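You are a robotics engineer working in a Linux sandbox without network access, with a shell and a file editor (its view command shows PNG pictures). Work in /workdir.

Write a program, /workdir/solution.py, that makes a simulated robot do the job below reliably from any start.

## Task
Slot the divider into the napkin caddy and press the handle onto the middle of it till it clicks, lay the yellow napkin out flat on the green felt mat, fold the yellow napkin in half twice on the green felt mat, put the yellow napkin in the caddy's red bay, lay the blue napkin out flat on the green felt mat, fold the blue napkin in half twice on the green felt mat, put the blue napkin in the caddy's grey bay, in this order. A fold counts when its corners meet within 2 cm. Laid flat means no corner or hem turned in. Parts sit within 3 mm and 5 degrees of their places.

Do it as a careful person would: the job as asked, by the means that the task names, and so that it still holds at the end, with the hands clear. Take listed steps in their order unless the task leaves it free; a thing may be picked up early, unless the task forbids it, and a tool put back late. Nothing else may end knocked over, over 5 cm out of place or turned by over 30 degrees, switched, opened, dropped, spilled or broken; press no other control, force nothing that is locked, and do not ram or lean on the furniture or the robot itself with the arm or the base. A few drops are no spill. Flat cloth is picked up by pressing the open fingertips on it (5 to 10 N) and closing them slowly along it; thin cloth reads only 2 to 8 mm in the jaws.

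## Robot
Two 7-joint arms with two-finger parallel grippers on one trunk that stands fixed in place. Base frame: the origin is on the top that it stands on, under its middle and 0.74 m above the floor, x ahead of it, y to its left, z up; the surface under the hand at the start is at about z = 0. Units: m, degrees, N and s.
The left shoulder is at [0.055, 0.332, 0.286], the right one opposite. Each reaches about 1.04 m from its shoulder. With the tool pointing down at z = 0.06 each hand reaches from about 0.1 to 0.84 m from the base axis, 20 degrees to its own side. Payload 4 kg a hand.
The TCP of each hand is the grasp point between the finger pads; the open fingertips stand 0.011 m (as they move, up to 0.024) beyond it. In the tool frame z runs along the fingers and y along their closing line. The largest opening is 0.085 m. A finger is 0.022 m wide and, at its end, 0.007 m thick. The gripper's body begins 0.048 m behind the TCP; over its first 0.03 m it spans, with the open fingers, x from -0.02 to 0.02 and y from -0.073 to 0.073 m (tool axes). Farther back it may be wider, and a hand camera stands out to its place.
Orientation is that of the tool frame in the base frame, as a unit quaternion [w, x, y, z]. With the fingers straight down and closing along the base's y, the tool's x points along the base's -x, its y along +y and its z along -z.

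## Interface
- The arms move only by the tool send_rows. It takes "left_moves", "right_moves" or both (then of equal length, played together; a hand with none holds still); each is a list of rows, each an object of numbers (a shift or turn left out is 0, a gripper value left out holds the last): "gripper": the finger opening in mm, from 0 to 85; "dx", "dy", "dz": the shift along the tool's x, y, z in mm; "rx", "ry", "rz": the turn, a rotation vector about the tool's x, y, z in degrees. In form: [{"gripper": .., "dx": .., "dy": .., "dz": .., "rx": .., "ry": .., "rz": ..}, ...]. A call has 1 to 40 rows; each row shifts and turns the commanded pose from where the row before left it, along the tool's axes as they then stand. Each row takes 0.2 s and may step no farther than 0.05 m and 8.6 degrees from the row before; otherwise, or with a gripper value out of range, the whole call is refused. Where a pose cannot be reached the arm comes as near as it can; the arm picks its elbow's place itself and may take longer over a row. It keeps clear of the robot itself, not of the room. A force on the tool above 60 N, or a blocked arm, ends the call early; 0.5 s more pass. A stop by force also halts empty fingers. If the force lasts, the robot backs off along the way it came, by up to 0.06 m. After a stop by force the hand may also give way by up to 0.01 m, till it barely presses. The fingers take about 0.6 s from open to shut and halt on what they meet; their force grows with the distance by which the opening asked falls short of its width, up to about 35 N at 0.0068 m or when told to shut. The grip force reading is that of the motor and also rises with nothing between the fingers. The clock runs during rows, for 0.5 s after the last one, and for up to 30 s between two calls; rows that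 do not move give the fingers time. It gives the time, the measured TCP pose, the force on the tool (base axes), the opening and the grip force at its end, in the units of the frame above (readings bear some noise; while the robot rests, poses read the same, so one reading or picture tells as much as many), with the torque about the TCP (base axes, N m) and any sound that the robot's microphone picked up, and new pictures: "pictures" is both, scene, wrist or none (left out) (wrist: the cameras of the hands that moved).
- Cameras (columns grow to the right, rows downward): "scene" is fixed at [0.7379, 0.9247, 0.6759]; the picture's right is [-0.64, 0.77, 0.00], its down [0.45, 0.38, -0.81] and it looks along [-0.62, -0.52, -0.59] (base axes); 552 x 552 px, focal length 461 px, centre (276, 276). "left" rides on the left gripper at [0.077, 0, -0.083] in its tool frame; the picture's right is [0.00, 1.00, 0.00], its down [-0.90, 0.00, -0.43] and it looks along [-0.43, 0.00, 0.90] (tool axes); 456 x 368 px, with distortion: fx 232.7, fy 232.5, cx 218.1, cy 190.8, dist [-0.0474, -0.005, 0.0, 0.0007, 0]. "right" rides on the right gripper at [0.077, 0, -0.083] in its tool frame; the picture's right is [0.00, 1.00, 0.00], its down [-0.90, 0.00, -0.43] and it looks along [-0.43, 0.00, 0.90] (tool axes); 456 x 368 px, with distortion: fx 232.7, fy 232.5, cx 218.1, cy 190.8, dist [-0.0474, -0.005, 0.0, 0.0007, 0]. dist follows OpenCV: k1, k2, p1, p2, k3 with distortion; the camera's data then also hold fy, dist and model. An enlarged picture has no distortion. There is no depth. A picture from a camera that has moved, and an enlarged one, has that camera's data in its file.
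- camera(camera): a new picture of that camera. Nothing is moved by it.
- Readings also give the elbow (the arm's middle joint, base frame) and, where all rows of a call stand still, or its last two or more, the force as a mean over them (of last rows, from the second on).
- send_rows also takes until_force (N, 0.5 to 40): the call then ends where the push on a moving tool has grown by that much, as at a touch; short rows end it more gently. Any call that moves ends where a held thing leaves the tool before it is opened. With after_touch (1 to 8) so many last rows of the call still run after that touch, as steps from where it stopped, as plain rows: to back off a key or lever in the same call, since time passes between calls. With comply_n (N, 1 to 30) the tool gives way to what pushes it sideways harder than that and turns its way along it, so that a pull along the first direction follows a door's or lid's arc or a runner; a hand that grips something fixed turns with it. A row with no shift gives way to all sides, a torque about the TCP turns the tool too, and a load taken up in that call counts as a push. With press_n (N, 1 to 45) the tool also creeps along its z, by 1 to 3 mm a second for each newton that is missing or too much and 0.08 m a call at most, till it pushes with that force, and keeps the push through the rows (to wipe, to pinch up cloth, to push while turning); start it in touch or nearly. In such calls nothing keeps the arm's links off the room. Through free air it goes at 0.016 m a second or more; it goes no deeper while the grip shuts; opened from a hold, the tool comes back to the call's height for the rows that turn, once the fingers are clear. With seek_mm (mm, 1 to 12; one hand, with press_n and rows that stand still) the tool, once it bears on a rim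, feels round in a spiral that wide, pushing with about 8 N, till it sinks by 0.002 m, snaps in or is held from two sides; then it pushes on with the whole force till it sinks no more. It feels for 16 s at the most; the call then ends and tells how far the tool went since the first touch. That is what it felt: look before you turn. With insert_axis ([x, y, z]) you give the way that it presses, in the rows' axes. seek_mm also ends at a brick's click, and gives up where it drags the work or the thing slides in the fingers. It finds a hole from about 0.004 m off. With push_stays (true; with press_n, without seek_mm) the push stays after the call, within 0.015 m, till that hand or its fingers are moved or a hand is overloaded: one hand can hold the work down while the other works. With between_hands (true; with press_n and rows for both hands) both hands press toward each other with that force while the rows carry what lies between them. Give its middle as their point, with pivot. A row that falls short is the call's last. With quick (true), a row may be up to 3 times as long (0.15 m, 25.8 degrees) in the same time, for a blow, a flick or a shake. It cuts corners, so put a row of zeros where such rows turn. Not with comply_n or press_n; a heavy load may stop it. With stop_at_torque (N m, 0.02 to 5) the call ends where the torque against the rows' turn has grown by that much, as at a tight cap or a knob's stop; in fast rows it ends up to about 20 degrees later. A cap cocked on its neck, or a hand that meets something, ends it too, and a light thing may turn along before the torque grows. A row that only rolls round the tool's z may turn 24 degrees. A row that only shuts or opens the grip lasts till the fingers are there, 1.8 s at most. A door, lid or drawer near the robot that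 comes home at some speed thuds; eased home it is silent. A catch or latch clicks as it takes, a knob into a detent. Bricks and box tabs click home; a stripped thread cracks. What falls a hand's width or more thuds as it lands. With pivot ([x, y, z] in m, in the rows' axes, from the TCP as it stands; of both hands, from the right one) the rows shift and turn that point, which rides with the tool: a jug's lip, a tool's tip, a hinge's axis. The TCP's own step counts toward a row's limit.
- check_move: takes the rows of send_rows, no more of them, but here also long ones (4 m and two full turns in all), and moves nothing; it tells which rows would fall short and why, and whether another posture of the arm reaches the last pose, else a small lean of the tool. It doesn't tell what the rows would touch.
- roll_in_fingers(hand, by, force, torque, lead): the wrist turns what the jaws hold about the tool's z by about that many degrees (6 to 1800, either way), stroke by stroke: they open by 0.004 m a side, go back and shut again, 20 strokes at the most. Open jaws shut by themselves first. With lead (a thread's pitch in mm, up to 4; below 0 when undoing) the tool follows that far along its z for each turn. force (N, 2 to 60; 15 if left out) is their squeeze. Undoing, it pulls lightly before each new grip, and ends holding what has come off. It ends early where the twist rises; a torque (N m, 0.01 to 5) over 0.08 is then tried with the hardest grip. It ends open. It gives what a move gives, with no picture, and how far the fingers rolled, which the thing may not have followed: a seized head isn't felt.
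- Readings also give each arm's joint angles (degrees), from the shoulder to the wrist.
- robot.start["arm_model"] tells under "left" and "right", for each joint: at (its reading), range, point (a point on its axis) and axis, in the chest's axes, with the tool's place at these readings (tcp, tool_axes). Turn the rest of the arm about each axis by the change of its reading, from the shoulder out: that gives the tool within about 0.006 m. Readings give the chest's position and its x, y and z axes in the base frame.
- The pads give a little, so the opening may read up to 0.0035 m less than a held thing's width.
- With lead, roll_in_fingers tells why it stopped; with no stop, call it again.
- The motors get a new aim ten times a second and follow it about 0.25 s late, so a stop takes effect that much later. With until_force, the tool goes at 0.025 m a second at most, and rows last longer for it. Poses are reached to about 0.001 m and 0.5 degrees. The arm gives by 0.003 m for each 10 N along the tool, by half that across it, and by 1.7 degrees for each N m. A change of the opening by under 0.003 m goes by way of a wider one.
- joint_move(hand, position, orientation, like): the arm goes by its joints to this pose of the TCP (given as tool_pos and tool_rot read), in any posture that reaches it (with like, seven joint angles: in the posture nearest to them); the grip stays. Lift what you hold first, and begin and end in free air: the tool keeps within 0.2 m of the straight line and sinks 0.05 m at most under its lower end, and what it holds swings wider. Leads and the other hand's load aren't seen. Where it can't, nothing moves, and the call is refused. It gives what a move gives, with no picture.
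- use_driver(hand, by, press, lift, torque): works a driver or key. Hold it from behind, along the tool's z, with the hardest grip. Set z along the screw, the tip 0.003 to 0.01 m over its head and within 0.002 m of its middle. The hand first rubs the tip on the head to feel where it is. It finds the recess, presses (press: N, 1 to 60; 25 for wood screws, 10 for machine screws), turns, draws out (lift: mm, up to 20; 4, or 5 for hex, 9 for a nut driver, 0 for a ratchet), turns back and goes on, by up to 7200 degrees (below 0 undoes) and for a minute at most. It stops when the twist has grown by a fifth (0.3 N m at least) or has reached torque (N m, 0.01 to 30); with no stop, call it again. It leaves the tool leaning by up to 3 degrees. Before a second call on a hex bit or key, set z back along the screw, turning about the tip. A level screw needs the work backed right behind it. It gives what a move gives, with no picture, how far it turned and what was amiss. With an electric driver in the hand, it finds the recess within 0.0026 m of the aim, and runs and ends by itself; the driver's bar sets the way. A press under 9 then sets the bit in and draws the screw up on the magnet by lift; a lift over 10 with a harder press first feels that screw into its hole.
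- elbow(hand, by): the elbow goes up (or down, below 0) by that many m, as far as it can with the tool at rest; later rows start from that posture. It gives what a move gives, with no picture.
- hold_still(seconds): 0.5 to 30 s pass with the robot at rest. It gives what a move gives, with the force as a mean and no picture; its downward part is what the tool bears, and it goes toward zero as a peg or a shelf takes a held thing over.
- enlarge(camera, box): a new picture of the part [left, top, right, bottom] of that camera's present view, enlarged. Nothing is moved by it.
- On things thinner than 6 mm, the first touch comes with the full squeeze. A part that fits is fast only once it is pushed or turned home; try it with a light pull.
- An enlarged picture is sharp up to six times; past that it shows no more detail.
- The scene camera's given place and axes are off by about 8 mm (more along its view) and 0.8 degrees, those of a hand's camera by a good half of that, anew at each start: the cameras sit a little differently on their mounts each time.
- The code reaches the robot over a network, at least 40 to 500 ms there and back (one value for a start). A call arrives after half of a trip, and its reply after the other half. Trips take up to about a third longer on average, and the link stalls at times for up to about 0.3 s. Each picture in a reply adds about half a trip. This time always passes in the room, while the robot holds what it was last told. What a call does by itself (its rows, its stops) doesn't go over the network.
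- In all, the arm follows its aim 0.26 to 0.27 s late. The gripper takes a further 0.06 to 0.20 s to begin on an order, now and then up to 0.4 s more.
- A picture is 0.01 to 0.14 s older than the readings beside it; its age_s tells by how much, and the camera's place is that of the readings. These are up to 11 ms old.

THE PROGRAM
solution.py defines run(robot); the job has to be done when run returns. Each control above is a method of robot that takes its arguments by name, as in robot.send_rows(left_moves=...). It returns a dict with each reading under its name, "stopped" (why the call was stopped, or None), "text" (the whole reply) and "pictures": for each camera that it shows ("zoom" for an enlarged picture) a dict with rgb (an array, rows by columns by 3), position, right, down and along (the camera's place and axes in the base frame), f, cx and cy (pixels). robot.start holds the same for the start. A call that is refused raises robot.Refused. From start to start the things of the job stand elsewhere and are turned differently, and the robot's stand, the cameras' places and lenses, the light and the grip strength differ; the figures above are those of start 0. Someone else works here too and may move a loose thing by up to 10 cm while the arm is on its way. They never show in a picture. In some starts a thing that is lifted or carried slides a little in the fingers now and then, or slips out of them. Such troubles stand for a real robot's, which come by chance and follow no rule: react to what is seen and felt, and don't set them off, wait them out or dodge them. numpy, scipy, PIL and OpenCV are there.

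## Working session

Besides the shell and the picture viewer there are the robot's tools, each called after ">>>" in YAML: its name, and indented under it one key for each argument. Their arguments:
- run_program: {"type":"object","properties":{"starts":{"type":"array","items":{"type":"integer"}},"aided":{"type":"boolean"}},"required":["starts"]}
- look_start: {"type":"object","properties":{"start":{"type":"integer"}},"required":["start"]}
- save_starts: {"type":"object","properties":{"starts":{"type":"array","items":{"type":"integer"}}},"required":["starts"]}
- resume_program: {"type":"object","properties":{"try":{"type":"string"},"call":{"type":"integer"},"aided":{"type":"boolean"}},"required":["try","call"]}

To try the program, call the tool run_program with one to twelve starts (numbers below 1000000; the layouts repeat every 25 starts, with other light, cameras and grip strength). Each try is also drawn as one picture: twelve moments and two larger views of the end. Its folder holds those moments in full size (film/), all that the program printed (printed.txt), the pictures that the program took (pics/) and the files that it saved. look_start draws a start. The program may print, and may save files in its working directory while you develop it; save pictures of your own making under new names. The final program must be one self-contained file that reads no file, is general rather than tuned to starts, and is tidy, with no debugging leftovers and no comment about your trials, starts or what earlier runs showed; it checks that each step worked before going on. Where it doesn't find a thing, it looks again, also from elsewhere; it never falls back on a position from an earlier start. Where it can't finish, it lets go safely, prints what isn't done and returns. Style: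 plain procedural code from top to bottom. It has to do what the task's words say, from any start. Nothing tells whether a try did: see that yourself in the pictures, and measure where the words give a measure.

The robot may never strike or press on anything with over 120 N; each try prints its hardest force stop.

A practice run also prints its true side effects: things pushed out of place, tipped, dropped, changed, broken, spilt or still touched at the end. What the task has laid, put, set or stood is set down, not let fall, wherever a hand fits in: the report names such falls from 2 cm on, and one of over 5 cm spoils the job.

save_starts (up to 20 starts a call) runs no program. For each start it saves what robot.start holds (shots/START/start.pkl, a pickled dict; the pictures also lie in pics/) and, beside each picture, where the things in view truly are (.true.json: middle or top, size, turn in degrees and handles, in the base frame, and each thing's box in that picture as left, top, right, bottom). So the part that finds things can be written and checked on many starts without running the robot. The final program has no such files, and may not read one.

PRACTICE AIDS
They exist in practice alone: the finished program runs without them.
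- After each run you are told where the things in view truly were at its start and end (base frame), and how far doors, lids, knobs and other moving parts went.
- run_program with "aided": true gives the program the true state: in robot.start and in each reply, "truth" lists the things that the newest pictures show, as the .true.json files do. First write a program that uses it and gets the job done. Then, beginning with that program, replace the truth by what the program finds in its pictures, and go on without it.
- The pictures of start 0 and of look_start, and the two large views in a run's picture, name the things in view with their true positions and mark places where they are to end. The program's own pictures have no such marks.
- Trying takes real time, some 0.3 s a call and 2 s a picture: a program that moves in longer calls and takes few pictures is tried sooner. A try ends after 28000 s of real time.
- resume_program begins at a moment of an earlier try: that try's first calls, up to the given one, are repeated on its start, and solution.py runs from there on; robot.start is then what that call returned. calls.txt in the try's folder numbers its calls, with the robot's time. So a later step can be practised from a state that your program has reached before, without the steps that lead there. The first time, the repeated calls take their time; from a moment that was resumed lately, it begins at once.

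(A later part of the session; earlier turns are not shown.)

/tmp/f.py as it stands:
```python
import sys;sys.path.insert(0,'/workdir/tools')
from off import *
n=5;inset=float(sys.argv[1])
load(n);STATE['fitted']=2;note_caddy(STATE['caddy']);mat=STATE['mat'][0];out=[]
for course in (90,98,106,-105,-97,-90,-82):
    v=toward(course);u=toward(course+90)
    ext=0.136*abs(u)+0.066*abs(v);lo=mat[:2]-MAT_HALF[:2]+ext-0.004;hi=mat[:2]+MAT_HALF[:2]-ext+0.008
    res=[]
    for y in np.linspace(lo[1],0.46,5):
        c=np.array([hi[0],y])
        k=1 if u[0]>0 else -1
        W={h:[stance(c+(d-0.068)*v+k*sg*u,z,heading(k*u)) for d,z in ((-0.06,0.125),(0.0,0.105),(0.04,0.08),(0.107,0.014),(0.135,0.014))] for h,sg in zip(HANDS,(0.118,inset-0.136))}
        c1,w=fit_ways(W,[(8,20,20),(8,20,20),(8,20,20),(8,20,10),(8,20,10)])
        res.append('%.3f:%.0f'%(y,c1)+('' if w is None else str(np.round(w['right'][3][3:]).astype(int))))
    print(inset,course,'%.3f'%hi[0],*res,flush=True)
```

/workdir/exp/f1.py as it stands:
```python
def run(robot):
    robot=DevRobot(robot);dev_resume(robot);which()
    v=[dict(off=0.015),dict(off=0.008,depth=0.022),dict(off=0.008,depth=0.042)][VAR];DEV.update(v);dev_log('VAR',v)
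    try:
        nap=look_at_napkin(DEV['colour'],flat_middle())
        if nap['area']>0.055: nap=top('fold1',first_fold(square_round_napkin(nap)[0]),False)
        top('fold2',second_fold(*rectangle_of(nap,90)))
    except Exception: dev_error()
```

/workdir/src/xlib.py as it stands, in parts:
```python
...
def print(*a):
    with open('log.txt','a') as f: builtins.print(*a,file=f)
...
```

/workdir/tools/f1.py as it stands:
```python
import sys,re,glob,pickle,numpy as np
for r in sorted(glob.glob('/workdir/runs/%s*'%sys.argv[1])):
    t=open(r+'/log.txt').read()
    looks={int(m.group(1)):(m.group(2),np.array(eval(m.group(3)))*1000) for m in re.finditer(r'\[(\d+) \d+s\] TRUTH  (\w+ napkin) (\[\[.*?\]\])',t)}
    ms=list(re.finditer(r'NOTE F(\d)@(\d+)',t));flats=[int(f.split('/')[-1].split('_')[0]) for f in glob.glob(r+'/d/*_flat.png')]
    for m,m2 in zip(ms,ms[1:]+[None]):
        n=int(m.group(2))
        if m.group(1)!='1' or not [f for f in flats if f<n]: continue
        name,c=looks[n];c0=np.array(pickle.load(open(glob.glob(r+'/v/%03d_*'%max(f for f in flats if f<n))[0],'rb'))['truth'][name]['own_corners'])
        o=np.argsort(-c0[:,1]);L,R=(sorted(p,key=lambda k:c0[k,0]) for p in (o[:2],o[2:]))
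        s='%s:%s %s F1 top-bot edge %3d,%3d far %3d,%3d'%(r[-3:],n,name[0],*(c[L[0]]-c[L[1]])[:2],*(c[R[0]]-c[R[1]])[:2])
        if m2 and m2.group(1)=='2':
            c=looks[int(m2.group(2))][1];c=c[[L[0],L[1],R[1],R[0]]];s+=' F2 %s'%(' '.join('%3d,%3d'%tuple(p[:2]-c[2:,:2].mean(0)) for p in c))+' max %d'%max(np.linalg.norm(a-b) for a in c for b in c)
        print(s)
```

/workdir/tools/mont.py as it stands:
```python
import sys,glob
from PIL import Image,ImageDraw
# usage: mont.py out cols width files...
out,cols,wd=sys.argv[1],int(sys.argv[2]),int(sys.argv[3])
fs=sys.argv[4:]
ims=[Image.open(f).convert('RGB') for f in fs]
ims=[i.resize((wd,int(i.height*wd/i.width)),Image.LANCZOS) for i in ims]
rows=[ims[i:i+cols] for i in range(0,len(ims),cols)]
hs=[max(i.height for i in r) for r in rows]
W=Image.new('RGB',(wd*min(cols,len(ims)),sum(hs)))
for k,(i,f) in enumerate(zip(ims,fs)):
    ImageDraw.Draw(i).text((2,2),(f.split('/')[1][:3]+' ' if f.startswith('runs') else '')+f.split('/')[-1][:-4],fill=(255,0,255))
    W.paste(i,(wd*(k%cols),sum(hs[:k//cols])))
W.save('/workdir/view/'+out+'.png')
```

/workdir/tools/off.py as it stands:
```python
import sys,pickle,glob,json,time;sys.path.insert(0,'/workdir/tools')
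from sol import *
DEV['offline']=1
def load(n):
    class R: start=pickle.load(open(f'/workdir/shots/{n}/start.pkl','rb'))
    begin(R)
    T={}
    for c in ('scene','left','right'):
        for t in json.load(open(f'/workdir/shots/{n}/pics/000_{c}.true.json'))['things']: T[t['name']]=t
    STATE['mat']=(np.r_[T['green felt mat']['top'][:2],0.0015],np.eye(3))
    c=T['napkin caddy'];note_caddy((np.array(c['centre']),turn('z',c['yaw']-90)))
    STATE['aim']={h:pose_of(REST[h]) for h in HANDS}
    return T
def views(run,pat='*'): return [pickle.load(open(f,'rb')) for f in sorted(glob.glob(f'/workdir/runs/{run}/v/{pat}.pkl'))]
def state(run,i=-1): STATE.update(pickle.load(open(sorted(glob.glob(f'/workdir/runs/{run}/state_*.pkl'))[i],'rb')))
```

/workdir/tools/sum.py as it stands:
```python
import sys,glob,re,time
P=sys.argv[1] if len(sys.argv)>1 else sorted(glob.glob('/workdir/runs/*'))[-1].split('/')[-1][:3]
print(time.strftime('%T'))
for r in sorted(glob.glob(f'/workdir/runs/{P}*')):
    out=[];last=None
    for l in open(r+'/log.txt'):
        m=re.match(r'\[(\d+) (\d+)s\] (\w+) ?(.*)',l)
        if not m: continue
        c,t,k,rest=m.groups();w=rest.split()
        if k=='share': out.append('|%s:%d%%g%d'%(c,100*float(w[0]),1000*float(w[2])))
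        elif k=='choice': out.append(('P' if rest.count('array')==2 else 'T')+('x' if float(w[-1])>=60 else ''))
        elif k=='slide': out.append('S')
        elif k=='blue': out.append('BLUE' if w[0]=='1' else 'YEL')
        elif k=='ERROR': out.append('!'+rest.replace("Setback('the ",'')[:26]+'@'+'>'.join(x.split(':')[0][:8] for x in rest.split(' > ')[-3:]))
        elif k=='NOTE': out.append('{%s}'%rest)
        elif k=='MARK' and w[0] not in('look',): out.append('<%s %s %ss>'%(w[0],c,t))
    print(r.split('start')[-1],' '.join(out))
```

```bash
cd /workdir && ls runs | tr '\n' ' ' | cut -c1-3000; echo; for f in s1 s2 s3 s4; do echo "== $f"; cat exp/$f.py; done; ls -l --time-style=+%d_%H:%M exp/s*.py
```

```text
002_start1 004_start2 005_start2 006_start2 007_start21 007_start8 007_start9 008_start8 009_start8 010_start8 011_start21 011_start8 011_start9 012_start1 012_start11 012_start2 012_start21 012_start7 012_start9 013_start7 014_start7 015_start7 016_start7 017_start7 018_start7 019_start7 020_start7 021_start7 022_start7 023_start7 024_start7 025_start7 026_start7 027_start7 028_start7 029_start0 029_start3 029_start7 029_start9 030_start0 030_start9 031_start0 031_start9 032_start9 033_start9 034_start101 034_start102 034_start103 034_start105 034_start106 034_start110 034_start112 034_start114 034_start118 034_start123 035_start201 035_start202 035_start203 035_start205 035_start210 035_start223 036_start205 037_start0 037_start1 038_start205 039_start205 040_start300 040_start301 040_start303 040_start304 040_start305 040_start307 040_start309 040_start310 040_start312 040_start313 040_start318 040_start323 041_start300 041_start302 041_start303 041_start305 041_start307 041_start309 041_start310 041_start312 041_start318 041_start323 042_start312 043_start312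 044_start312 045_start312 046_start312 047_start312 048_start312 049_start312 050_start400 050_start401 050_start403 050_start404 050_start405 050_start408 050_start411 050_start413 050_start416 050_start419 050_start421 050_start422 051_start408 052_start408 053_start408 054_start408 055_start408 056_start408 057_start408 058_start408 059_start408 060_start408 061_start408 062_start408 063_start408 064_start408 065_start408 066_start408 067_start500 067_start502 067_start503 067_start506 067_start507 067_start509 067_start510 067_start512 067_start514 067_start517 067_start520 067_start523 068_start502 068_start503 068_start506 068_start507 068_start512 068_start514 068_start520 068_start523 069_start503 070_start503 

== s1
def run(robot):
    robot=DevRobot(robot);dev_resume(robot)
    DEV.update([dict(lean=5),dict(lean=5,end=180),dict(lean=5,end=-90)][VAR])
    colour='blue' if 'memory blue' in STATE else 'yellow';DEV['until']=robot.start['t']-90
    try: fold_and_stow(colour);dev_mark('stowed')
    except Exception: dev_error()
== s2
def share():
    t=np.array(STATE['reply']['left_ft_torque']);f=np.array(STATE['reply']['left_contact_force']);return round(1000*(t[0]-0.022*f[1])/f[2]),f[1],f[2]
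def stow2(nap,end=0,depth=0.056,lean=3,lean1=6,press=12,pitch=0,flip=False,drag=0):
    middle,course,half=rectangle_of(nap,90);out=toward(course+end);edge=middle+half[0]*out;w0=1000*depth+6
    ways={'left':[stance(edge+(0.006-depth)/2*out,z,course-90,-lean*out) for z in (MAT_TOP,0.07)]+[stance(edge-s*out,z,course-90) for s,z in ((0.062,0.05),(0.1,0.11),(0.1,0.2))]}
    ways=planned(ways,[(0,5,0),(5,10,5),(5,10,8)]+[(10,10,10)]*2,[0])
    touch_down(ways,w0,press);send({'left':[{'dz':0.0}]*2},press_n=press);dev_log('W',opening('left'),measured('left')[0][2],share())
    for k,mms in enumerate(np.linspace(w0,0,9)[1:].reshape(2,4)):
        inw=STATE['aim']['left'][1].T@np.r_[-out,0];rx=(lean1-lean)/8*-np.sign(inw[1])
        rows=[dict(zip(('gripper','dx','dy','dz','rx'),(float(mm),*(inw*(w0/2-3+drag)/8).tolist(),float(rx)))) for mm in mms]
        send({'left':rows+[{'dz':0.0}]*(1+2*k)},press_n=press);dev_log('W',opening('left'),measured('left')[0][1:],share(),present('left')[4:])
        dev_snap('shut',present('left')[:3]+0.01*UP,0.08);dev_truth('yellow napkin')
    move(stages(ways,2),step=0.02)
    bay,o=bay_of('yellow')
    arc=[(-0.125,0.2,pitch/2),(-0.125,0.113,pitch),(-0.05,0.083,pitch),(0,0.052,pitch),(0.032,0.022,pitch/2),(0.034,0.04,0),(0.034,0.12,0)]
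    ways=planned({'left':[stance(bay+s*o,z,heading(o)-90,p*o) for s,z,p in arc]},[(5,10,16)]*3+[(0,6,10)]*4,[0])
    travel({'left':ways['left'][0]},step=0.025);dev_snap('hang',present('left')[:3]-0.05*UP,0.11);dev_log('W',opening('left'))
    move(stages(ways,1,-2),step=0.015);let_go(stages(ways,-2),50);dev_bay('yellow')
def run(robot):
    robot=DevRobot(robot);dev_resume(robot);DEV['colour']='yellow'
    v=[dict(pitch=25),dict(end=180,lean=3.3,lean1=8)][VAR];dev_log('VAR',v)
    try: stow2(napkin_in(snapshot('left'),'yellow',(0.33,0.3)),**v)
    except Exception: dev_error()
== s3
def stow3(nap,depth=0.045,press=8,flipped=False,colour='yellow',tilt=0):
    middle,course,half=rectangle_of(nap,90);apex=middle+half[0]*toward(course)+half[1]*toward(course-90);out=unit(apex-middle)
    apex=nap['outline'][np.argmax(nap['outline']@out)];yaw=heading(out)+90
    ways={'left':edge_stances(apex,out,depth)+[stance(apex-s*out,z,yaw) for s,z in ((depth+0.006,0.05),(0.1,0.13),(0.15,0.19),(0.15,0.25))]}
    ways=planned(ways,[(0,5,0),(5,10,5),(5,10,8)]+[(10,10,10)]*3);flip=180*round(wrap(ways['left'][0][3]-yaw)/180)+180*flipped
    take_edge(ways,out,depth,press,tilt);dev_log('W',opening('left'));dev_pairs('yellow')
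    move(stages(ways,2),step=0.02);dev_snap('hang',present('left')[:3]-0.07*UP,0.12);dev_log('NOTE','H',dev_pairs('yellow')[-1],opening('left'))
    bay,along=bay_of(colour);o=unit(along+unit(STATE['caddy'][0][:2]-bay));L=0.195-depth
    arc=[(-0.17,0.25),(-0.17,L+0.012),(-0.08,L-0.015),(0,0.085),(L-0.0975,0.025),(0.072,0.025),(0.06,0.12)]
    ways=planned({'left':[stance(bay+s*o,z,heading(o)+90) for s,z in arc]},[(5,10,16)]*3+[(0,10,10)]*4,[flip])
    travel({'left':ways['left'][0]},step=0.025);dev_snap('hang',present('left')[:3]-0.07*UP,0.12);dev_log('NOTE','H',dev_pairs('yellow')[-1])
    move(stages(ways,1,3),step=0.015);dev_snap('drag',np.r_[bay-0.07*o,0.06],0.14)
    move(stages(ways,3,-2),step=0.015);dev_pairs('yellow');let_go(stages(ways,-2),44);dev_bay(colour)
def run(robot):
    robot=DevRobot(robot);dev_resume(robot);DEV['colour']='yellow'
    v=[dict(depth=0.04),dict(depth=0.058)][VAR];dev_log('VAR',v)
    try: stow3(napkin_in(snapshot('left'),'yellow',(0.33,0.3)),**v)
    except Exception: dev_error()
== s4
def push(nap,over=0.038):
    middle,course,half=rectangle_of(nap,90);out=toward(course-90);front=STATE['mat'][0][0]+0.223
    a=middle-(half[1]+0.014)*out;b=np.array([front+over-2*half[1],middle[1]])
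    wanted=[stance(p,z,yaw,-20*toward(yaw)) for p,z,yaw in ((a,0.06,course-90),(a,MAT_TOP,course-90),(b,MAT_TOP,0),(b-(0.03,0),0.06,0))]
    ways=planned({'left':wanted},[(0,5,0)]*4);way=ways['left']
    touch_down({'left':way[1::-1]},70,5)
    move({'left':[present('left',way[1][3])+way[2]-way[1]]},step=0.007,press_n=5,settle=0)
    dev_snap('pushed',np.r_[b+(0.07,0),0.0],0.1);dev_pairs('yellow')
    move(stages(ways,3),step=0.02,settle=0,grip=80)
    return np.array([front,middle[1]])
def clamp(edge,w=80):
    def by_lower(x,z,w):
        short=0.013*(w/85)**2;return stance(edge+(x-0.766*w/2000-0.643*short,0),z+0.643*w/2000-0.766*short,90,(-40,0))
    wanted=[by_lower(0.06,0.05,w),by_lower(0.06,-0.035,w),by_lower(0.008,-0.035,w),by_lower(0.006,0.004,w),by_lower(0.006,0.004,0)]
    wanted+=[stance(edge+(x,0),z,90,(p,0)) for x,z,p in ((-0.01,0.05,-35),(-0.06,0.1,-15),(-0.08,0.13,0),(-0.08,0.2,0))]
    ways=planned({'left':wanted},[(0,0,0)]*5+[(5,5,8)]*4);way=ways['left']
    travel({'left':way[0]},grip=w,settle=0);move(stages(ways,1,3),step=0.015);dev_snap('under',np.r_[edge,0],0.1)
    move(stages(ways,3,4),step=0.01)
    move(stages(ways,4,5),step=0.005,grip=(w,0),settle=3);dev_snap('shut',np.r_[edge,0],0.1);dev_pairs('yellow');dev_log('NOTE','W',opening('left'))
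    move(stages(ways,5),step=0.015);dev_snap('hang',present('left')[:3]-0.05*UP,0.11);dev_log('NOTE','H',dev_pairs('yellow')[-1],opening('left'))
def lay(colour='yellow'):
    bay,o=bay_of(colour)
    arc=[(-0.125,0.2,0),(-0.125,0.13,0),(-0.05,0.1,10),(0.005,0.06,18),(0.043,0.018,18),(0.047,0.05,12),(0.047,0.12,0)]
    ways=planned({'left':[stance(bay+s*o,z,heading(o)+90,-p*o) for s,z,p in arc]},[(5,10,16)]*3+[(0,6,10)]*4)
    travel({'left':ways['left'][0]},step=0.025);move(stages(ways,1,-2),step=0.015);let_go(stages(ways,-2),26);dev_bay(colour)
def run(robot):
    robot=DevRobot(robot);dev_resume(robot);DEV['colour']='yellow'
    try: clamp(push(napkin_in(snapshot('left'),'yellow',(0.33,0.3))));lay()
    except Exception: dev_error()
-rw-r--r-- 1 agent agent  313 22_21:06 exp/s1.py
-rw-r--r-- 1 agent agent 2032 22_21:18 exp/s2.py
-rw-r--r-- 1 agent agent 1663 22_21:40 exp/s3.py
-rw-r--r-- 1 agent agent 2233 22_21:56 exp/s4.py
```

```bash
cd /workdir && grep -H -E "PAIRS|NOTE (BAY|H|PU) " runs/0[3-7]*/log.txt | sed 's/runs.//; s/log.txt//' | cut -c1-80 | awk '{printf "%s | ", $0} NR%2==0{print ""}' | tail -n 70
```

```text
043_start312/:[110 261s] PAIRS [270, 275, 275, 279, 385, 391] [0.2535 0.395 ] 0. | 043_start312/:[124 292s] PAIRS [6, 9, 272, 273, 274, 275] [0.2564 0.3644] -0.943 | 
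044_start312/:[149 368s] PAIRS [9, 22, 22, 22, 40, 40] [0.3079 0.3919] -11.6651  | 045_start312/:[149 339s] PAIRS [26, 32, 58, 73, 85, 101] [0.2874 0.3695] 9.9857  | 
046_start312/:[121 295s] PAIRS [7, 9, 269, 273, 274, 278] [0.2996 0.4175] 0.124  | 047_start312/:[141 326s] PAIRS [5, 6, 7, 9, 12, 14] [0.3019 0.3508] -0.813 [0.06 | 
048_start312/:[141 327s] PAIRS [3, 4, 5, 10, 11, 13] [0.3006 0.3512] -0.8097 [0. | 049_start312/:[141 326s] PAIRS [5, 23, 23, 30, 41, 43] [0.2997 0.3489] 0.122 [0. | 
054_start408/:[158 361s] PAIRS [9, 10, 10, 15, 17, 18] [0.3277 0.2996] -2.2312 [ | 054_start408/:[164 375s] PAIRS [8, 10, 10, 14, 16, 18] [0.3276 0.2997] -2.1928 [ | 
055_start408/:[158 361s] PAIRS [7, 9, 12, 15, 16, 17] [0.3282 0.2991] -1.4564 [0 | 055_start408/:[164 375s] PAIRS [7, 9, 12, 15, 15, 17] [0.3284 0.2989] -1.392 [0. | 
056_start408/:[174 391s] NOTE BAY 0 149 | 057_start408/:[178 395s] NOTE BAY 0 25 | 
058_start408/:[177 396s] NOTE BAY 180 246 | 059_start408/:[177 395s] NOTE BAY -90 25 | 
060_start408/:[175 392s] NOTE BAY 0 33 | 061_start408/:[175 391s] NOTE BAY 0 19 | 
062_start408/:[167 378s] NOTE H 196 | 062_start408/:[181 402s] NOTE BAY 164 | 
063_start408/:[165 376s] NOTE H 95 0.002 | 063_start408/:[167 381s] NOTE H 118 | 
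063_start408/:[176 396s] NOTE BAY 94 | 064_start408/:[166 378s] NOTE H 72 0.002 | 
064_start408/:[168 382s] NOTE H 71 | 064_start408/:[177 397s] NOTE BAY 83 | 
066_start408/:[173 394s] NOTE H 32 0.003 | 066_start408/:[181 410s] NOTE BAY 18 | 
067_start500/:[247 675s] NOTE BAY 27 | 067_start500/:[380 1066s] NOTE H 65 0.0016 | 
067_start500/:[388 1080s] NOTE BAY 51 | 067_start502/:[234 660s] NOTE H 95 0.0016 | 
067_start502/:[242 675s] NOTE BAY 91 | 067_start502/:[382 1092s] NOTE H 133 0.0021 | 
067_start502/:[390 1107s] NOTE BAY 140 | 067_start506/:[248 674s] NOTE BAY 17 | 
067_start506/:[416 1142s] NOTE BAY 10 | 067_start507/:[194 467s] NOTE BAY 27 | 
067_start507/:[214 509s] NOTE BAY 26 | 067_start510/:[241 656s] NOTE H 117 0.0022 | 
067_start510/:[249 670s] NOTE BAY 123 | 067_start510/:[389 1036s] NOTE BAY 25 | 
067_start510/:[410 1082s] NOTE BAY 26 | 067_start512/:[187 502s] NOTE H 88 0.0019 | 
067_start512/:[195 517s] NOTE BAY 68 | 067_start512/:[342 932s] NOTE H 164 0.0021 | 
067_start512/:[350 947s] NOTE BAY 158 | 067_start514/:[439 1057s] NOTE H 56 0.0017 | 
067_start514/:[447 1069s] NOTE BAY 84 | 067_start520/:[252 646s] NOTE H 134 0.0014 | 
067_start520/:[260 659s] NOTE BAY 129 | 067_start523/:[199 458s] NOTE H 87 0.0016 | 
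067_start523/:[207 470s] NOTE BAY 130 | 067_start523/:[443 1051s] NOTE H 113 0.002 | 
067_start523/:[452 1065s] NOTE BAY 100 | 068_start503/:[120 308s] NOTE PU 61 | 
068_start503/:[130 336s] NOTE H 166 0.0024 | 068_start507/:[132 317s] NOTE PU 25 | 
068_start507/:[141 338s] NOTE H 26 0.0018 | 068_start512/:[175 470s] NOTE PU 36 | 
068_start512/:[184 496s] NOTE H 262 0.0015 | 068_start514/:[149 386s] NOTE PU 29 | 
068_start514/:[158 407s] NOTE H 52 0.0028 | 068_start520/:[111 298s] NOTE PU 23 | 
068_start520/:[120 321s] NOTE H 271 0.0015 | 068_start523/:[134 336s] NOTE PU 56 | 
068_start523/:[143 358s] NOTE H 238 0.0022 | 070_start503/:[113 296s] PAIRS [36, 36, 37, 47, 61, 73] [0.3665 0.3441] 5.4228 [ | 
```

```bash
cd /workdir && python3 tools/sum.py 067 | cut -c1-700; python3 -c "
import pickle,glob
s=pickle.load(open(glob.glob('shots/*/start.pkl')[0],'rb'))
m=s['arm_model']['left']
print([ (j['range']) for j in m['joints']] if 'joints' in m else m)
"; ls runs/067_start500/d | tr '\n' ' '
```

```text
00:17:53
500 <step0 20 51s> <step1 57 145s> <step2 78 191s> |84:30%g180 T |96:24%g222 T |107:45%g118 P |120:44%g206 P |134:42%g209 P |148:40%g162 P |162:64%g137 P |175:86%g27 S |183:93%g19 S |191:95%g12 S |199:96%g8 S |207:98%g6 {F1@219 2 9} {rect 1 277 129 g8} {share 35} {W 0.004} {F2@231 16} {rect 2 138 137 g6} S !left hand has no cloth') a@stow>lift_fro>check_ho {BAY 27} {F2@252 27} {rect 2 139 100 g6} {rect 1 139 100 g6} |252:18%g229 T |263:36%g176 T |274:40%g146 P |288:47%g193 P |301:64%g123 Px P |314:70%g95 Px P |327:95%g16 S |335:97%g10 S |343:99%g5 {F1@355 3 10} {rect 1 278 132 g3} {share 50} {W 0.0027} {F2@366 70} {rect 2 146 136 g14} S {H 65 0.0016} <hang 380 1066s> {BAY 51} {rect 2 123 147
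502 <step0 21 55s> <step1 57 151s> <step2 79 200s> |84:28%g186 T |95:47%g186 P |109:62%g103 P |123:64%g84 P |136:44%g183 T |147:51%g146 P |160:63%g157 P |173:86%g27 S |181:97%g9 S |189:97%g7 S |197:99%g4 {F1@208 5 5} {rect 1 276 129 g2} {share 36} {W 0.0039} {F2@220 11} {rect 2 138 138 g2} S {H 95 0.0016} <hang 234 660s> {BAY 91} {rect 2 101 124 g32} {F2@253 80} {rect 2 144 109 g32} {rect 1 144 109 g32} |253:19%g238 T |264:30%g207 T |275:27%g210 T |286:40%g186 P |300:74%g67 S |308:74%g69 S |316:81%g58 S |324:84%g33 P |336:95%g16 S |344:98%g7 {F1@356 6 10} {rect 1 277 132 g4} {share 86} {W 0.0042} {F2@367 11} {rect 2 136 134 g3} S {H 133 0.0021} <hang 382 1092s> {BAY 140} {rect 2 127 142 g26}
503 <step0 21 49s> !Setback('stopped in row 12@hover>move>play !divider is not in sight') @find_div>find_par>search !divider is not in sight') @find_div>find_par>search !divider is not in sight') @find_div>find_par>search !divider is not in sight') @find_div>find_par>search
506 <step0 20 52s> <step1 57 150s> <step2 79 198s> |84:28%g197 T |95:35%g137 P |108:54%g152 P |121:91%g17 S |129:98%g6 {F1@141 21 31} {rect 1 286 135 g11} {share 71} {W 0.0022} {F2@152 210} {rect 2 200 133 g41} {rect 1 200 133 g41} |152:33%g187 T |163:48%g144 T |174:35%g157 P |187:47%g176 P |201:89%g19 S |209:98%g5 {F1@220 6 8} {rect 1 277 133 g4} {share 67} {W 0.0037} {F2@231 13} {rect 2 137 140 g7} S !left hand has no cloth') a@stow>lift_fro>check_ho {BAY 17} {F2@253 17} {rect 2 138 95 g6} {rect 1 138 95 g6} |253:17%g230 T |264:27%g203 T |275:39%g174 P |288:48%g157 P |301:86%g34 S |310:93%g23 S |318:92%g22 S |328:86%g33 S |336:96%g13 {lift} |348:81%g75 P |360:94%g14 S |368:96%g14 S |376:98
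507 <step0 21 47s> <step1 58 145s> <step2 83 183s> |88:29%g190 T |99:37%g142 P |112:50%g179 P |125:69%g80 P |138:94%g13 S |146:96%g13 S |154:99%g5 {F1@166 12 19} {rect 1 281 135 g9} {share 70} {W 0.0038} {F2@177 35} {rect 2 145 134 g12} S !left hand has no cloth') a@stow>lift_fro>check_ho {BAY 27} {F2@199 27} {rect 2 139 125 g10} S !left hand has no cloth') a@stow>lift_fro>check_ho {BAY 26} {F2@219 26} {rect 2 139 118 g10} {rect 1 139 118 g10} |219:21%g215 T !left hand has no cloth') o@trail>pinch>check_ho |228:22%g214 T |239:23%g202 T |250:37%g167 T |261:28%g202 T |275:29%g166 T |286:31%g224 P |299:58%g167 P |313:90%g27 S |321:97%g20 S |329:94%g20 S |337:98%g15 S |345:98%g15 {lift} |357:86%
509 <step0 20 44s> <step1 56 128s> <step2 78 167s> |83:25%g190 P |96:31%g169 T |108:43%g192 P |121:52%g178 Px T |133:36%g144 P |147:57%g164 P |161:88%g20 S |170:96%g9 S |179:96%g8 S |187:97%g7 {F1@199 16 26} {rect 1 285 131 g12} {share 67} {W 0.002} {F2@210 138} {rect 2 152 129 g13} {rect 1 152 129 g13} |210:26%g199 T |221:33%g204 P |234:53%g164 P |247:58%g170 P |261:88%g32 S |269:97%g17 S |278:91%g46 S |286:98%g12 S |294:91%g51 Px P |307:94%g14 S |316:98%g6 S |324:99%g6 {F1@336 8 9} {rect 1 281 128 g2} {share 82} {W 0.0032} {F2@347 92} {rect 2 123 138 g8} {rect 1 123 138 g8} |347:22%g208 T |358:29%g206 T |369:55%g134 P !right hand has no cloth') @spread_b>pinch>check_ho |381:54%g136 P |394:
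510 <step0 20 48s> <step1 56 137s> <step2 78 182s> |83:27%g190 T |94:34%g219 P |107:47%g183 T |118:56%g121 P !right hand has no cloth') @<lambda>>spread_b>check_ho |132:23%g220 T |145:26%g202 T |156:34%g197 T |169:39%g176 P |182:72%g124 P |195:89%g23 S |203:96%g7 {F1@215 15 21} {rect 1 283 135 g5} {share 61} {W 0.0019} {F2@226 126} {rect 2 145 137 g15} S {H 117 0.0022} <hang 241 656s> {BAY 123} {rect 2 129 142 g35} {F2@260 258} {rect 2 254 122 g41} {rect 1 254 122 g41} |260:38%g154 Px T |271:52%g156 P |284:85%g44 S |292:90%g43 S |300:91%g39 S |308:88%g35 S |316:91%g25 {lift} |328:87%g32 P |341:94%g22 S |349:98%g7 {F1@361 15 21} {rect 1 278 130 g6} {share 74} {W 0.0035} {F2@372 29} {rect 2 13
512 <step0 20 52s> <step1 72 208s> <step2 97 258s> |103:24%g213 T |114:32%g207 P |126:69%g97 P |139:87%g25 S |148:97%g6 {F1@160 10 11} {rect 1 277 126 g2} {share 36} {W 0.0039} {F2@172 12} {rect 2 136 137 g4} S {H 88 0.0019} <hang 187 502s> {BAY 68} {rect 2 138 133 g22} {F2@207 292} {rect 2 241 196 g64} {rect 1 241 196 g64} |207:56%g125 P |220:42%g172 T |232:52%g159 P |246:52%g186 P !right hand has no cloth') @spread_b>pinch>check_ho |257:50%g184 P |270:87%g41 S |279:97%g9 S |287:96%g9 S |296:95%g13 S |304:97%g7 {F1@316 10 14} {rect 1 278 128 g3} {share 65} {W 0.0028} {F2@327 28} {rect 2 134 136 g6} S {H 164 0.0021} <hang 342 932s> {BAY 158} {rect 2 134 147 g26} {F2@361 178} {rect 2 159 114 
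514 <step0 20 45s> !Setback('stopped in row 19@turn_upr>travel>play !right hand did not get hol@slot_div>turn_upr>shut_on <step1 98 213s> <step2 120 253s> |126:30%g198 T |137:31%g213 P |150:38%g176 P |163:78%g50 S |171:82%g41 S |179:83%g37 S |187:82%g40 S |196:81%g48 Px P |209:78%g56 S |218:99%g8 {F1@229 7 9} {rect 1 278 131 g4} {share 77} {W 0.0022} {F2@240 40} {rect 2 155 134 g17} {rect 1 155 134 g17} |240:26%g198 T |251:23%g215 T |262:23%g213 T |273:26%g215 T |284:40%g171 P |297:36%g164 T !Setback('stopped in row 23@trail>move>play |309:57%g141 P |323:56%g155 P |336:86%g31 S |345:96%g15 S |353:95%g17 S |364:89%g26 S |372:97%g13 {lift} |384:94%g15 S |392:95%g9 S |400:98%g5 {F1@412 4 7} {re
517 <step0 21 53s> !left hand fell short of it@measure_>move>play !divider is not in sight') @find_div>find_par>search !divider is not in sight') @find_div>find_par>search !divider is not in sight') @find_div>find_par>search !divider is not in sight') @find_div>find_par>search
520 <step0 20 48s> <step1 57 142s> <step2 79 186s> |84:25%g195 T |96:29%g199 P |110:35%g179 P |123:47%g133 P |136:61%g163 P |149:88%g32 S |157:97%g19 S |165:94%g20 S |173:97%g18 S |181:98%g17 {lift} |193:84%g62 P |207:92%g18 S |216:98%g6 {F1@227 8 13} {rect 1 277 128 g5} {share 76} {W 0.0035} {F2@238 23} {rect 2 138 137 g3} S {H 134 0.0014} <hang 252 646s> {BAY 129} {rect 2 138 124 g47} {F2@271 87} {rect 2 150 128 g37} {rect 1 150 128 g37} |271:23%g222 T |282:32%g193 T |294:39%g183 P |307:40%g178 T |318:39%g176 P |331:34%g202 P |344:47%g149 T |355:35%g196 P |368:63%g139 P |381:89%g23 S |389:97%g13 S !TimeoutError() fold_and_st@attempt>advance>dev_look
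523 <step0 21 48s> <step1 56 131s> <step2 78 172s> |83:29%g188 T |94:39%g187 P |107:65%g113 P |121:87%g25 S |129:96%g13 S |137:97%g13 S |145:97%g7 S |153:98%g7 S |161:99%g7 {F1@173 5 8} {rect 1 279 134 g4} {share 74} {W 0.002} {F2@184 26} {rect 2 142 144 g13} S {H 87 0.0016} <hang 199 458s> {BAY 130} {rect 2 123 136 g46} {F2@218 89} {rect 2 152 111 g28} {rect 1 152 111 g28} |218:21%g216 T |229:26%g209 T |240:39%g152 P |254:59%g157 P !right hand has no cloth') @spread_b>pinch>check_ho |266:58%g157 P |279:81%g43 S |287:97%g9 S |296:97%g5 S |304:99%g4 {F1@316 8 12} {rect 1 282 128 g6} {share 67} {W 0.0019} {F2@327 36} {rect 2 148 132 g25} {rect 1 148 132 g25} |327:25%g210 T |338:22%g208 T |349:
{'at': [-86.66, 4.72, 3.56, 93.57, -0.3, 81.72, -89.75], 'range': [[-175.0, 175.0], [-126.0, 126.0], [-175.0, 175.0], [2.0, 145.0], [-175.0, 175.0], [-117.0, 117.0], [-175.0, 175.0]], 'point': [[0.06, 0.33, -0.1283], [0.0546, 0.3303, 0.0], [0.0493, 0.348, 0.2097], [0.0567, 0.3653, 0.4193], [0.0621, 0.5715, 0.3893], [0.0618, 0.6764, 0.374], [0.062, 0.6764, 0.2066]], 'axis': [[0.0, 0.0, -1.0], [-0.9983, 0.0583, 0.0], [0.0048, 0.0821, 0.9966], [-1.0, -0.0036, 0.0051], [-0.0043, 0.9896, -0.144], [-1.0, -0.0044, 0.0], [0.0, 0.0001, -1.0]], 'slides': [False, False, False, False, False, False, False], 'tcp': [0.062, 0.6764, 0.0645], 'tool_axes': [[-1.0, -0.0001, 0.0], [-0.0001, 1.0, 0.0001], [0.0, 0.0001, -1.0]]}
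027_fitdivider0.png 030_fitdivider0.png 049_fitheld0.png 055_fitseated0.png 062_handle.png 065_handle.png 076_pressed.png 084_pick.png 096_pick.png 107_pick.png 114_hang.png 120_pick.png 128_hang.png 134_pick.png 142_hang.png 148_pick.png 156_hang.png 162_pick.png 169_hang.png 175_slide.png 183_slide.png 191_stroke.png 199_slide.png 207_flat.png 219_fold1.png 225_shut.png 231_fold2.png 239_pushed.png 252_fold2.png 252_pick.png 263_pick.png 274_pick.png 282_hang.png 288_pick.png 295_hang.png 301_pick.png 308_hang.png 314_pick.png 321_hang.png 327_slide.png 335_slide.png 343_flat.png 355_fold1.png 360_shut.png 366_fold2.png 374_pushed.png 380_hang.png 388_bay.png 401_fold2.png 401_pick.png 
```

```bash
cd /workdir && python3 tools/mont.py a 4 380 runs/067_start502/d/2*_pushed.png runs/067_start502/d/234_hang.png runs/067_start502/d/3*_pushed.png runs/067_start502/d/382_hang.png runs/067_start512/d/1*_pushed.png runs/067_start512/d/187_hang.png runs/068_start507/d/13*_pushed.png runs/068_start507/d/141_hang.png runs/068_start520/d/11*_pushed.png runs/068_start520/d/120_hang.png runs/066_start408/d/*shut.png runs/066_start408/d/*hang.png
```

```text
(no output)
```

View /workdir/view/a.png

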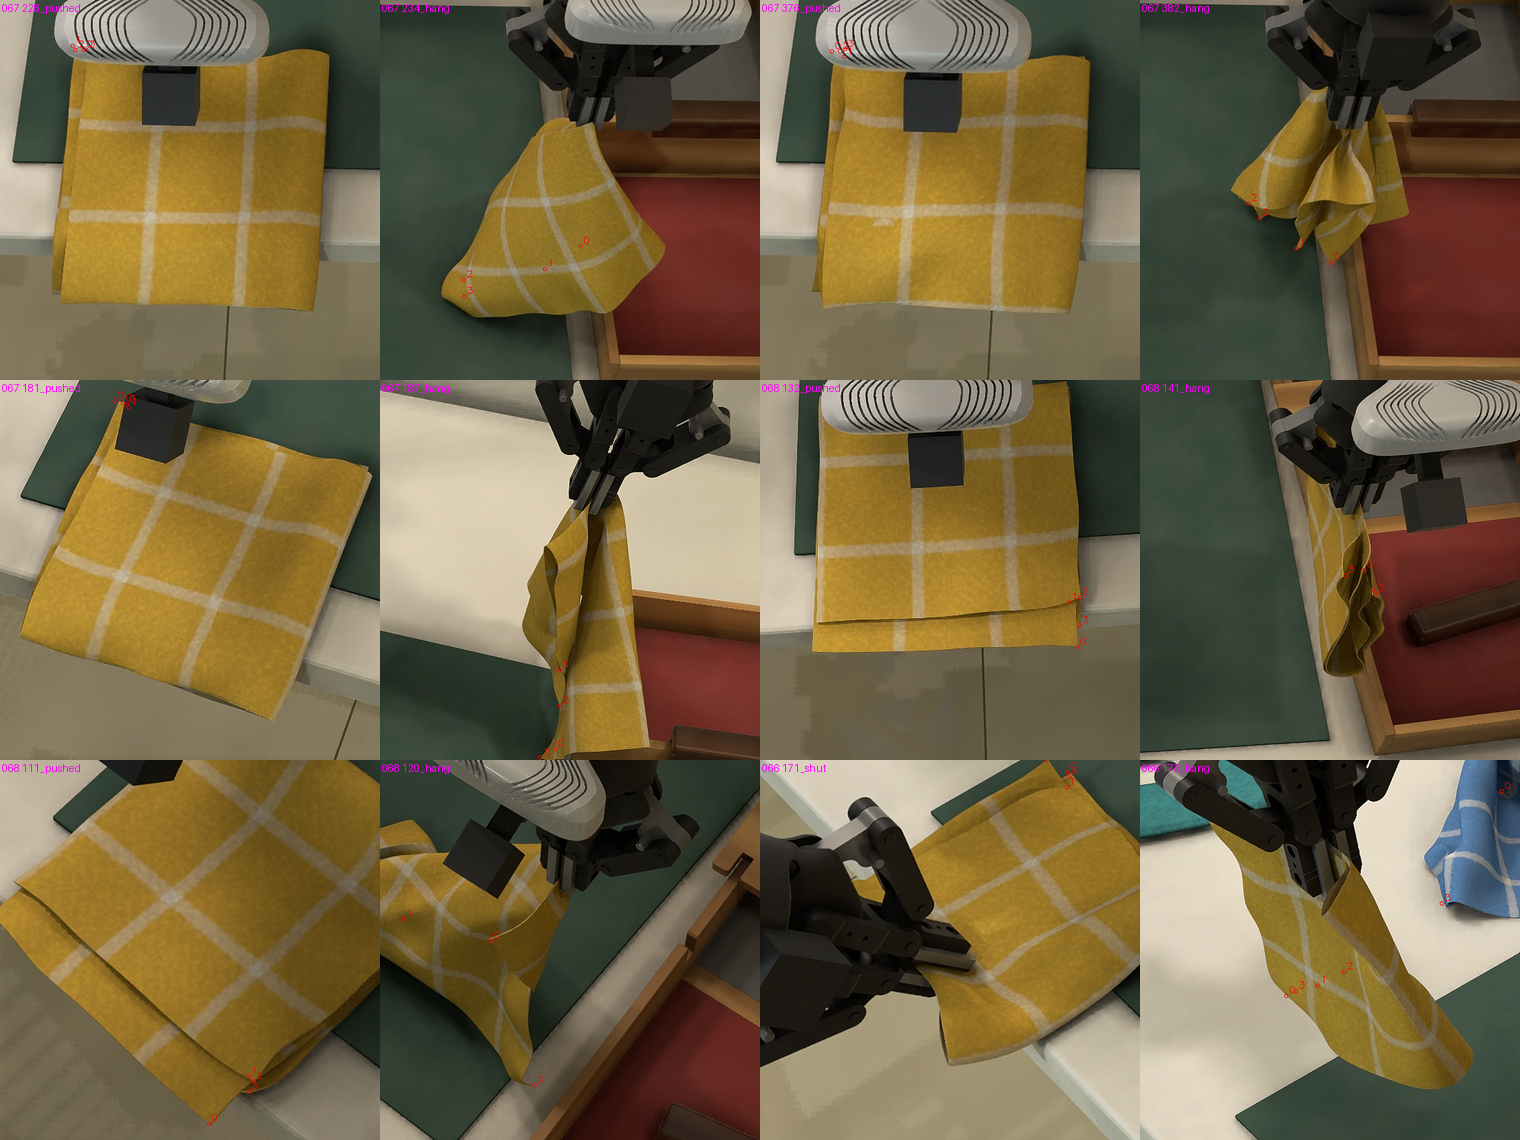

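```bash
cd /workdir && ls runs/068_start507/d runs/068_start512/d | tr '\n' ' '; python3 tools/f1.py 068; python3 tools/mont.py a 6 260 $(for s in 503 507 512 514 520 523; do ls runs/068_start$s/d/*_strip.png | head -1; done) $(for s in 503 507 512 514 520 523; do ls runs/068_start$s/d/*_half.png | head -1; done) $(for s in 503 507 512 514 520 523; do ls runs/068_start$s/d/*_fold2.png | head -1; done)
```

```text
runs/068_start507/d: 026_pick.png 037_pick.png 044_hang.png 050_pick.png 057_hang.png 063_slide.png 071_slide.png 079_stroke.png 087_slide.png 095_flat.png 107_fold1.png 108_side.png 111_underl.png 113_upl.png 116_strip.png 118_half.png 124_fold2.png 132_pushed.png 135_underl.png 137_upl.png 141_hang.png  runs/068_start512/d: 025_pick.png 036_pick.png 043_hang.png 049_pick.png 056_hang.png 062_slide.png 070_slide.png 078_stroke.png 086_slide.png 094_slide.png 102_pick.png 109_hang.png 115_slide.png 123_slide.png 131_slide.png 139_flat.png 150_fold1.png 151_side.png 154_underl.png 156_upl.png 159_strip.png 161_half.png 167_fold2.png 175_pushed.png 178_underl.png 180_upl.png 184_hang.png 503:95 y F1 top-bot edge   5, 13 far  -2,  1 F2  19,  3  26, -7  29,-11 -29, 11 max 62
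507:107 y F1 top-bot edge   0,  8 far   8, -1 F2 -21,  2 -18, -6   5, -1  -5,  1 max 26
512:150 y F1 top-bot edge  -3,  4 far  -3,  1 F2 -22,-15 -19,-17  10,-13 -10, 13 max 33
514:124 y F1 top-bot edge   1, 10 far   6,  3 F2  -5,-13  -4,-29   5, -1  -5,  1 max 31
520:84 y F1 top-bot edge   3,  3 far   9,  1 F2 -12,  0 -13, -4   9, -1  -9,  1 max 23
523:108 y F1 top-bot edge   8, 13 far   2,  1 F2   4,-50 -11,-55   5, -1  -5,  1 max 56
```

View /workdir/view/a.png

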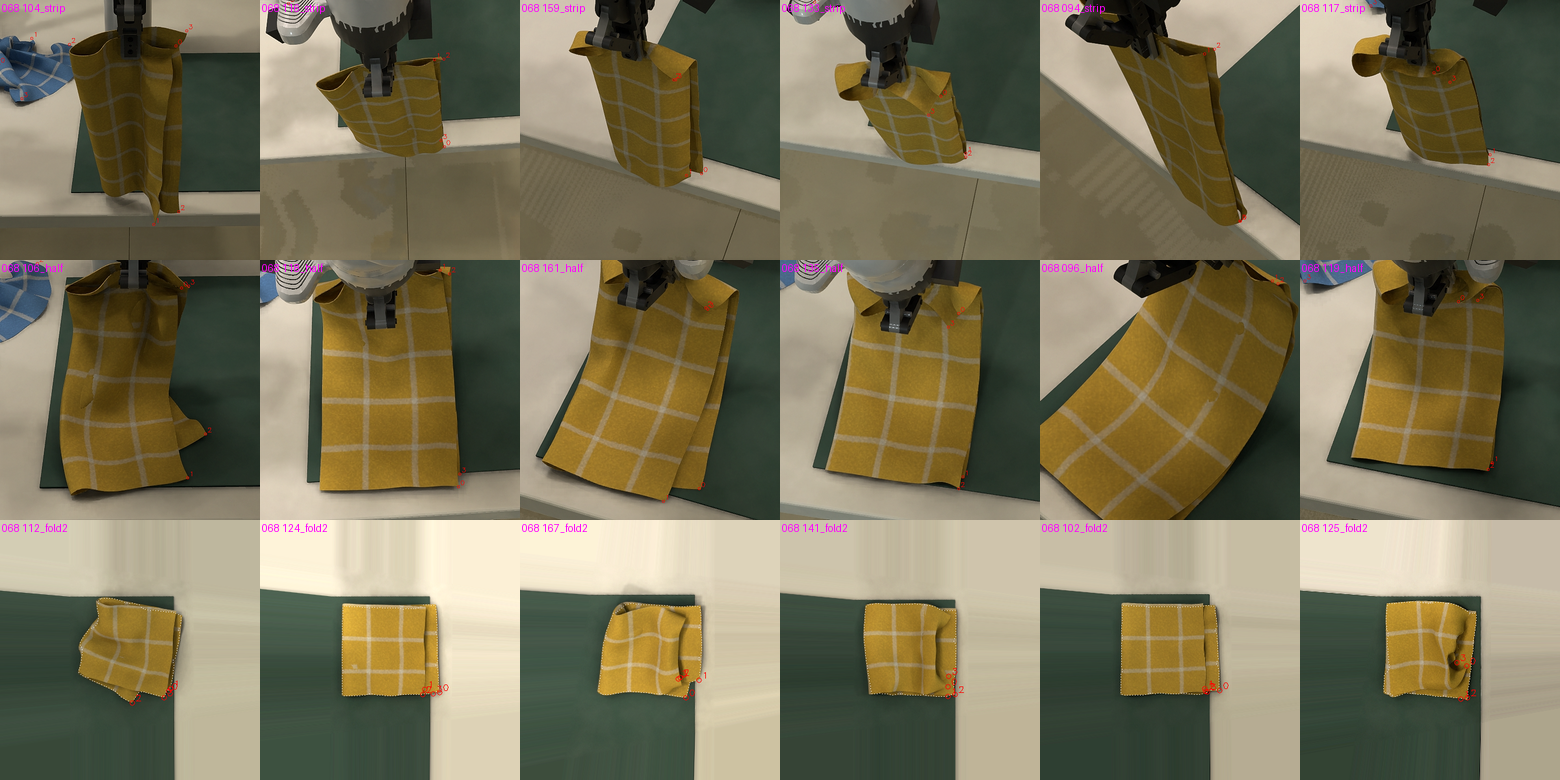

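```bash
cd /workdir && ls runs/068_start507; grep -n "def lift_from_edge" -A48 runs/068_start507/solution.py 2>/dev/null | cut -c1-200; sed -n 107,125p runs/068_start507/calls.log | cut -c1-170; grep -n "front" src/30_survey.py; grep "rect" runs/068*/log.txt | cut -c6-70
```

```text
calls.log
calls.txt
d
film
film.png
log.txt
pics
printed.txt
solution.py
state_026.pkl
state_037.pkl
state_050.pkl
state_063.pkl
state_071.pkl
state_079.pkl
state_087.pkl
state_095.pkl
state_107.pkl
state_124.pkl
state_141.pkl
v
1480:def lift_from_edge(y, lift):
1481-    """Reach under the part that juts out, so as to take all its layers as they lie, and go on through the stances of lift."""
1482-    wanted = [by_lower_tip((STATE["front"] + x, y), z, pitch, mm) for x, z, pitch, mm in (
1483-        (0.055, 0.05, 40, 80), (0.05, -0.04, 45, 80), (0.008, -0.04, 50, 80), (0.008, 0.004, 50, 80), (0.008, 0.004, 45, 0))]
1484-    ways = planned({"left": wanted + lift}, [(0, 0, 0)] * 5 + [(0, 5, 5)] * len(lift))
1485-    travel({"left": ways["left"][0], "right": REST["right"]}, grip=80, settle=0)
1486-    move(stages(ways, 1, 3), step=0.012)  # DEV
1487-    dev_tips("under", ["left"], 0.07)  # DEV
1488-    move(stages(ways, 3, 4), step=0.012)
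1489-    dev_tips("up", ["left"], 0.07)  # DEV
1490-    move(stages(ways, 4, 5), step=0.005, grip=(80, 0), settle=3)
1491-    dev_log("NOTE", "W", opening("left"))  # DEV
1492-    check_hold(ways)
1493-    move(stages(ways, 5), step=0.018, settle=4)
1494-    check_hold(ways)
1495-
1496-
1497-def second_fold(middle):
1498-    """Lift the doubled napkin by its end, lay its lower half on the mat and bring the upper half back over it."""
1499-    end = np.array([STATE["mat"][0][0] + 0.17, middle[1]])
1500-    depth = OVERHANG - 0.008
1501-    hang = SIDE - depth
1502-    arc = [(-0.075, 0.06, 45), (-0.06, 0.16, 20), (-0.06, hang + 0.015, 0), (-0.06, hang, 0), (0, hang - 0.012, 5), (0.05, hang - 0.03, 12), (0.14, hang - 0.118, 25),
1503-           (0.125, 0.1, 25), (0.075, 0.08, 30), (depth + 0.01, 0.04, 40), (depth, 0.015, 45)]
1504-    way = [by_lower_tip(end - (back, 0), z, pitch, 0) for back, z, pitch in arc]
1505-    lift_from_edge(middle[1], way[:3])
1506-    dev_snap("strip", present("left")[:3] - 0.12 * UP, 0.16)  # DEV
1507-    way += [by_lower_tip(end - (back, 0), z, 45, 24) for back, z in ((depth, 0.015), (-0.02, 0.014), (-0.03, 0.06))]
1508-    ways = planned({"left": way[3:]}, [(0, 5, 5)] * 7 + [(0, 0, 0)] * 4, [180 * (present("left")[3] < 0)])
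1509-    move(stages(ways, 0, 4), step=0.015)
1510-    dev_snap("half", np.r_[end - (0.07, 0), 0.04], 0.13); dev_truth(DEV["colour"] + " napkin", "HALF %.3f %.3f" % tuple(end))  # DEV
1511-    move(stages(ways, 4, -3), step=0.015)
1512-    check_hold(ways)
1513-    move(stages(ways, -3, -2), step=0.005, grip=(0, 24))
1514-    move(stages(ways, -2), step=0.015, settle=0)
1515-    return end - (0.066, 0)
1516-
1517-
1518-# ---------------------------------------------------------------- stowing
1519-
1520-def push_to_edge(middle, course, half):
1521-    """Push the folded napkin along the table till it juts out over the front edge."""
1522-    start, end = middle - (half[1] + 0.014) * toward(course - 90), np.array([STATE["front"] + OVERHANG - 2 * half[1], middle[1]])
1523-    stops = ((start, 0.06, course - 90), (start, MAT_TOP, course - 90), (end, MAT_TOP, 0), (end - (0.03, 0), 0.06, 0))
1524-    if end[0] - start[0] > 0.022:
1525-        slide([fit_ways({"left": [stance(xy, z, yaw, -20 * toward(yaw)) for xy, z, yaw in stops]}, [(0, 5, 0)] * 4)], 5, 70)
1526-    dev_snap("pushed", np.r_[STATE["front"] - 0.03, middle[1], 0.0], 0.1); dev_log("NOTE", "PU", dev_pairs(DEV["colour"])[-1])  # DEV
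1527-
1528-
54:def table_front(views):
55:    """The x of the table's front edge: where, ahead of the mat, its bright top gives way to the floor."""
118:    STATE["front"] = table_front(views)
119:    dev_log(STATE["gain"], "front", STATE["front"] - mat[0][0])  # DEV
126:    STATE.update(robot=robot, reply=start, obstacles=[], front=np.inf, fitted=0, heard="", grip=dict.fromkeys(HANDS, 85),
068_start503/log.txt:[95 255s] NOTE rect 1 128 270 g8
068_start503/log.txt:[112 293s] NOTE rect 2 132 138 g11
068_start507/log.txt:[107 267s] NOTE rect 1 131 268 g10
068_start507/log.txt:[124 303s] NOTE rect 2 135 146 g4
068_start512/log.txt:[150 411s] NOTE rect 1 133 257 g12
068_start512/log.txt:[167 453s] NOTE rect 2 136 149 g20
068_start514/log.txt:[124 335s] NOTE rect 1 133 245 g8
068_start514/log.txt:[141 371s] NOTE rect 2 138 138 g10
068_start520/log.txt:[84 240s] NOTE rect 1 132 267 g5
068_start520/log.txt:[102 281s] NOTE rect 2 134 147 g5
068_start523/log.txt:[108 284s] NOTE rect 1 131 260 g18
068_start523/log.txt:[125 320s] NOTE rect 2 142 132 g10
```

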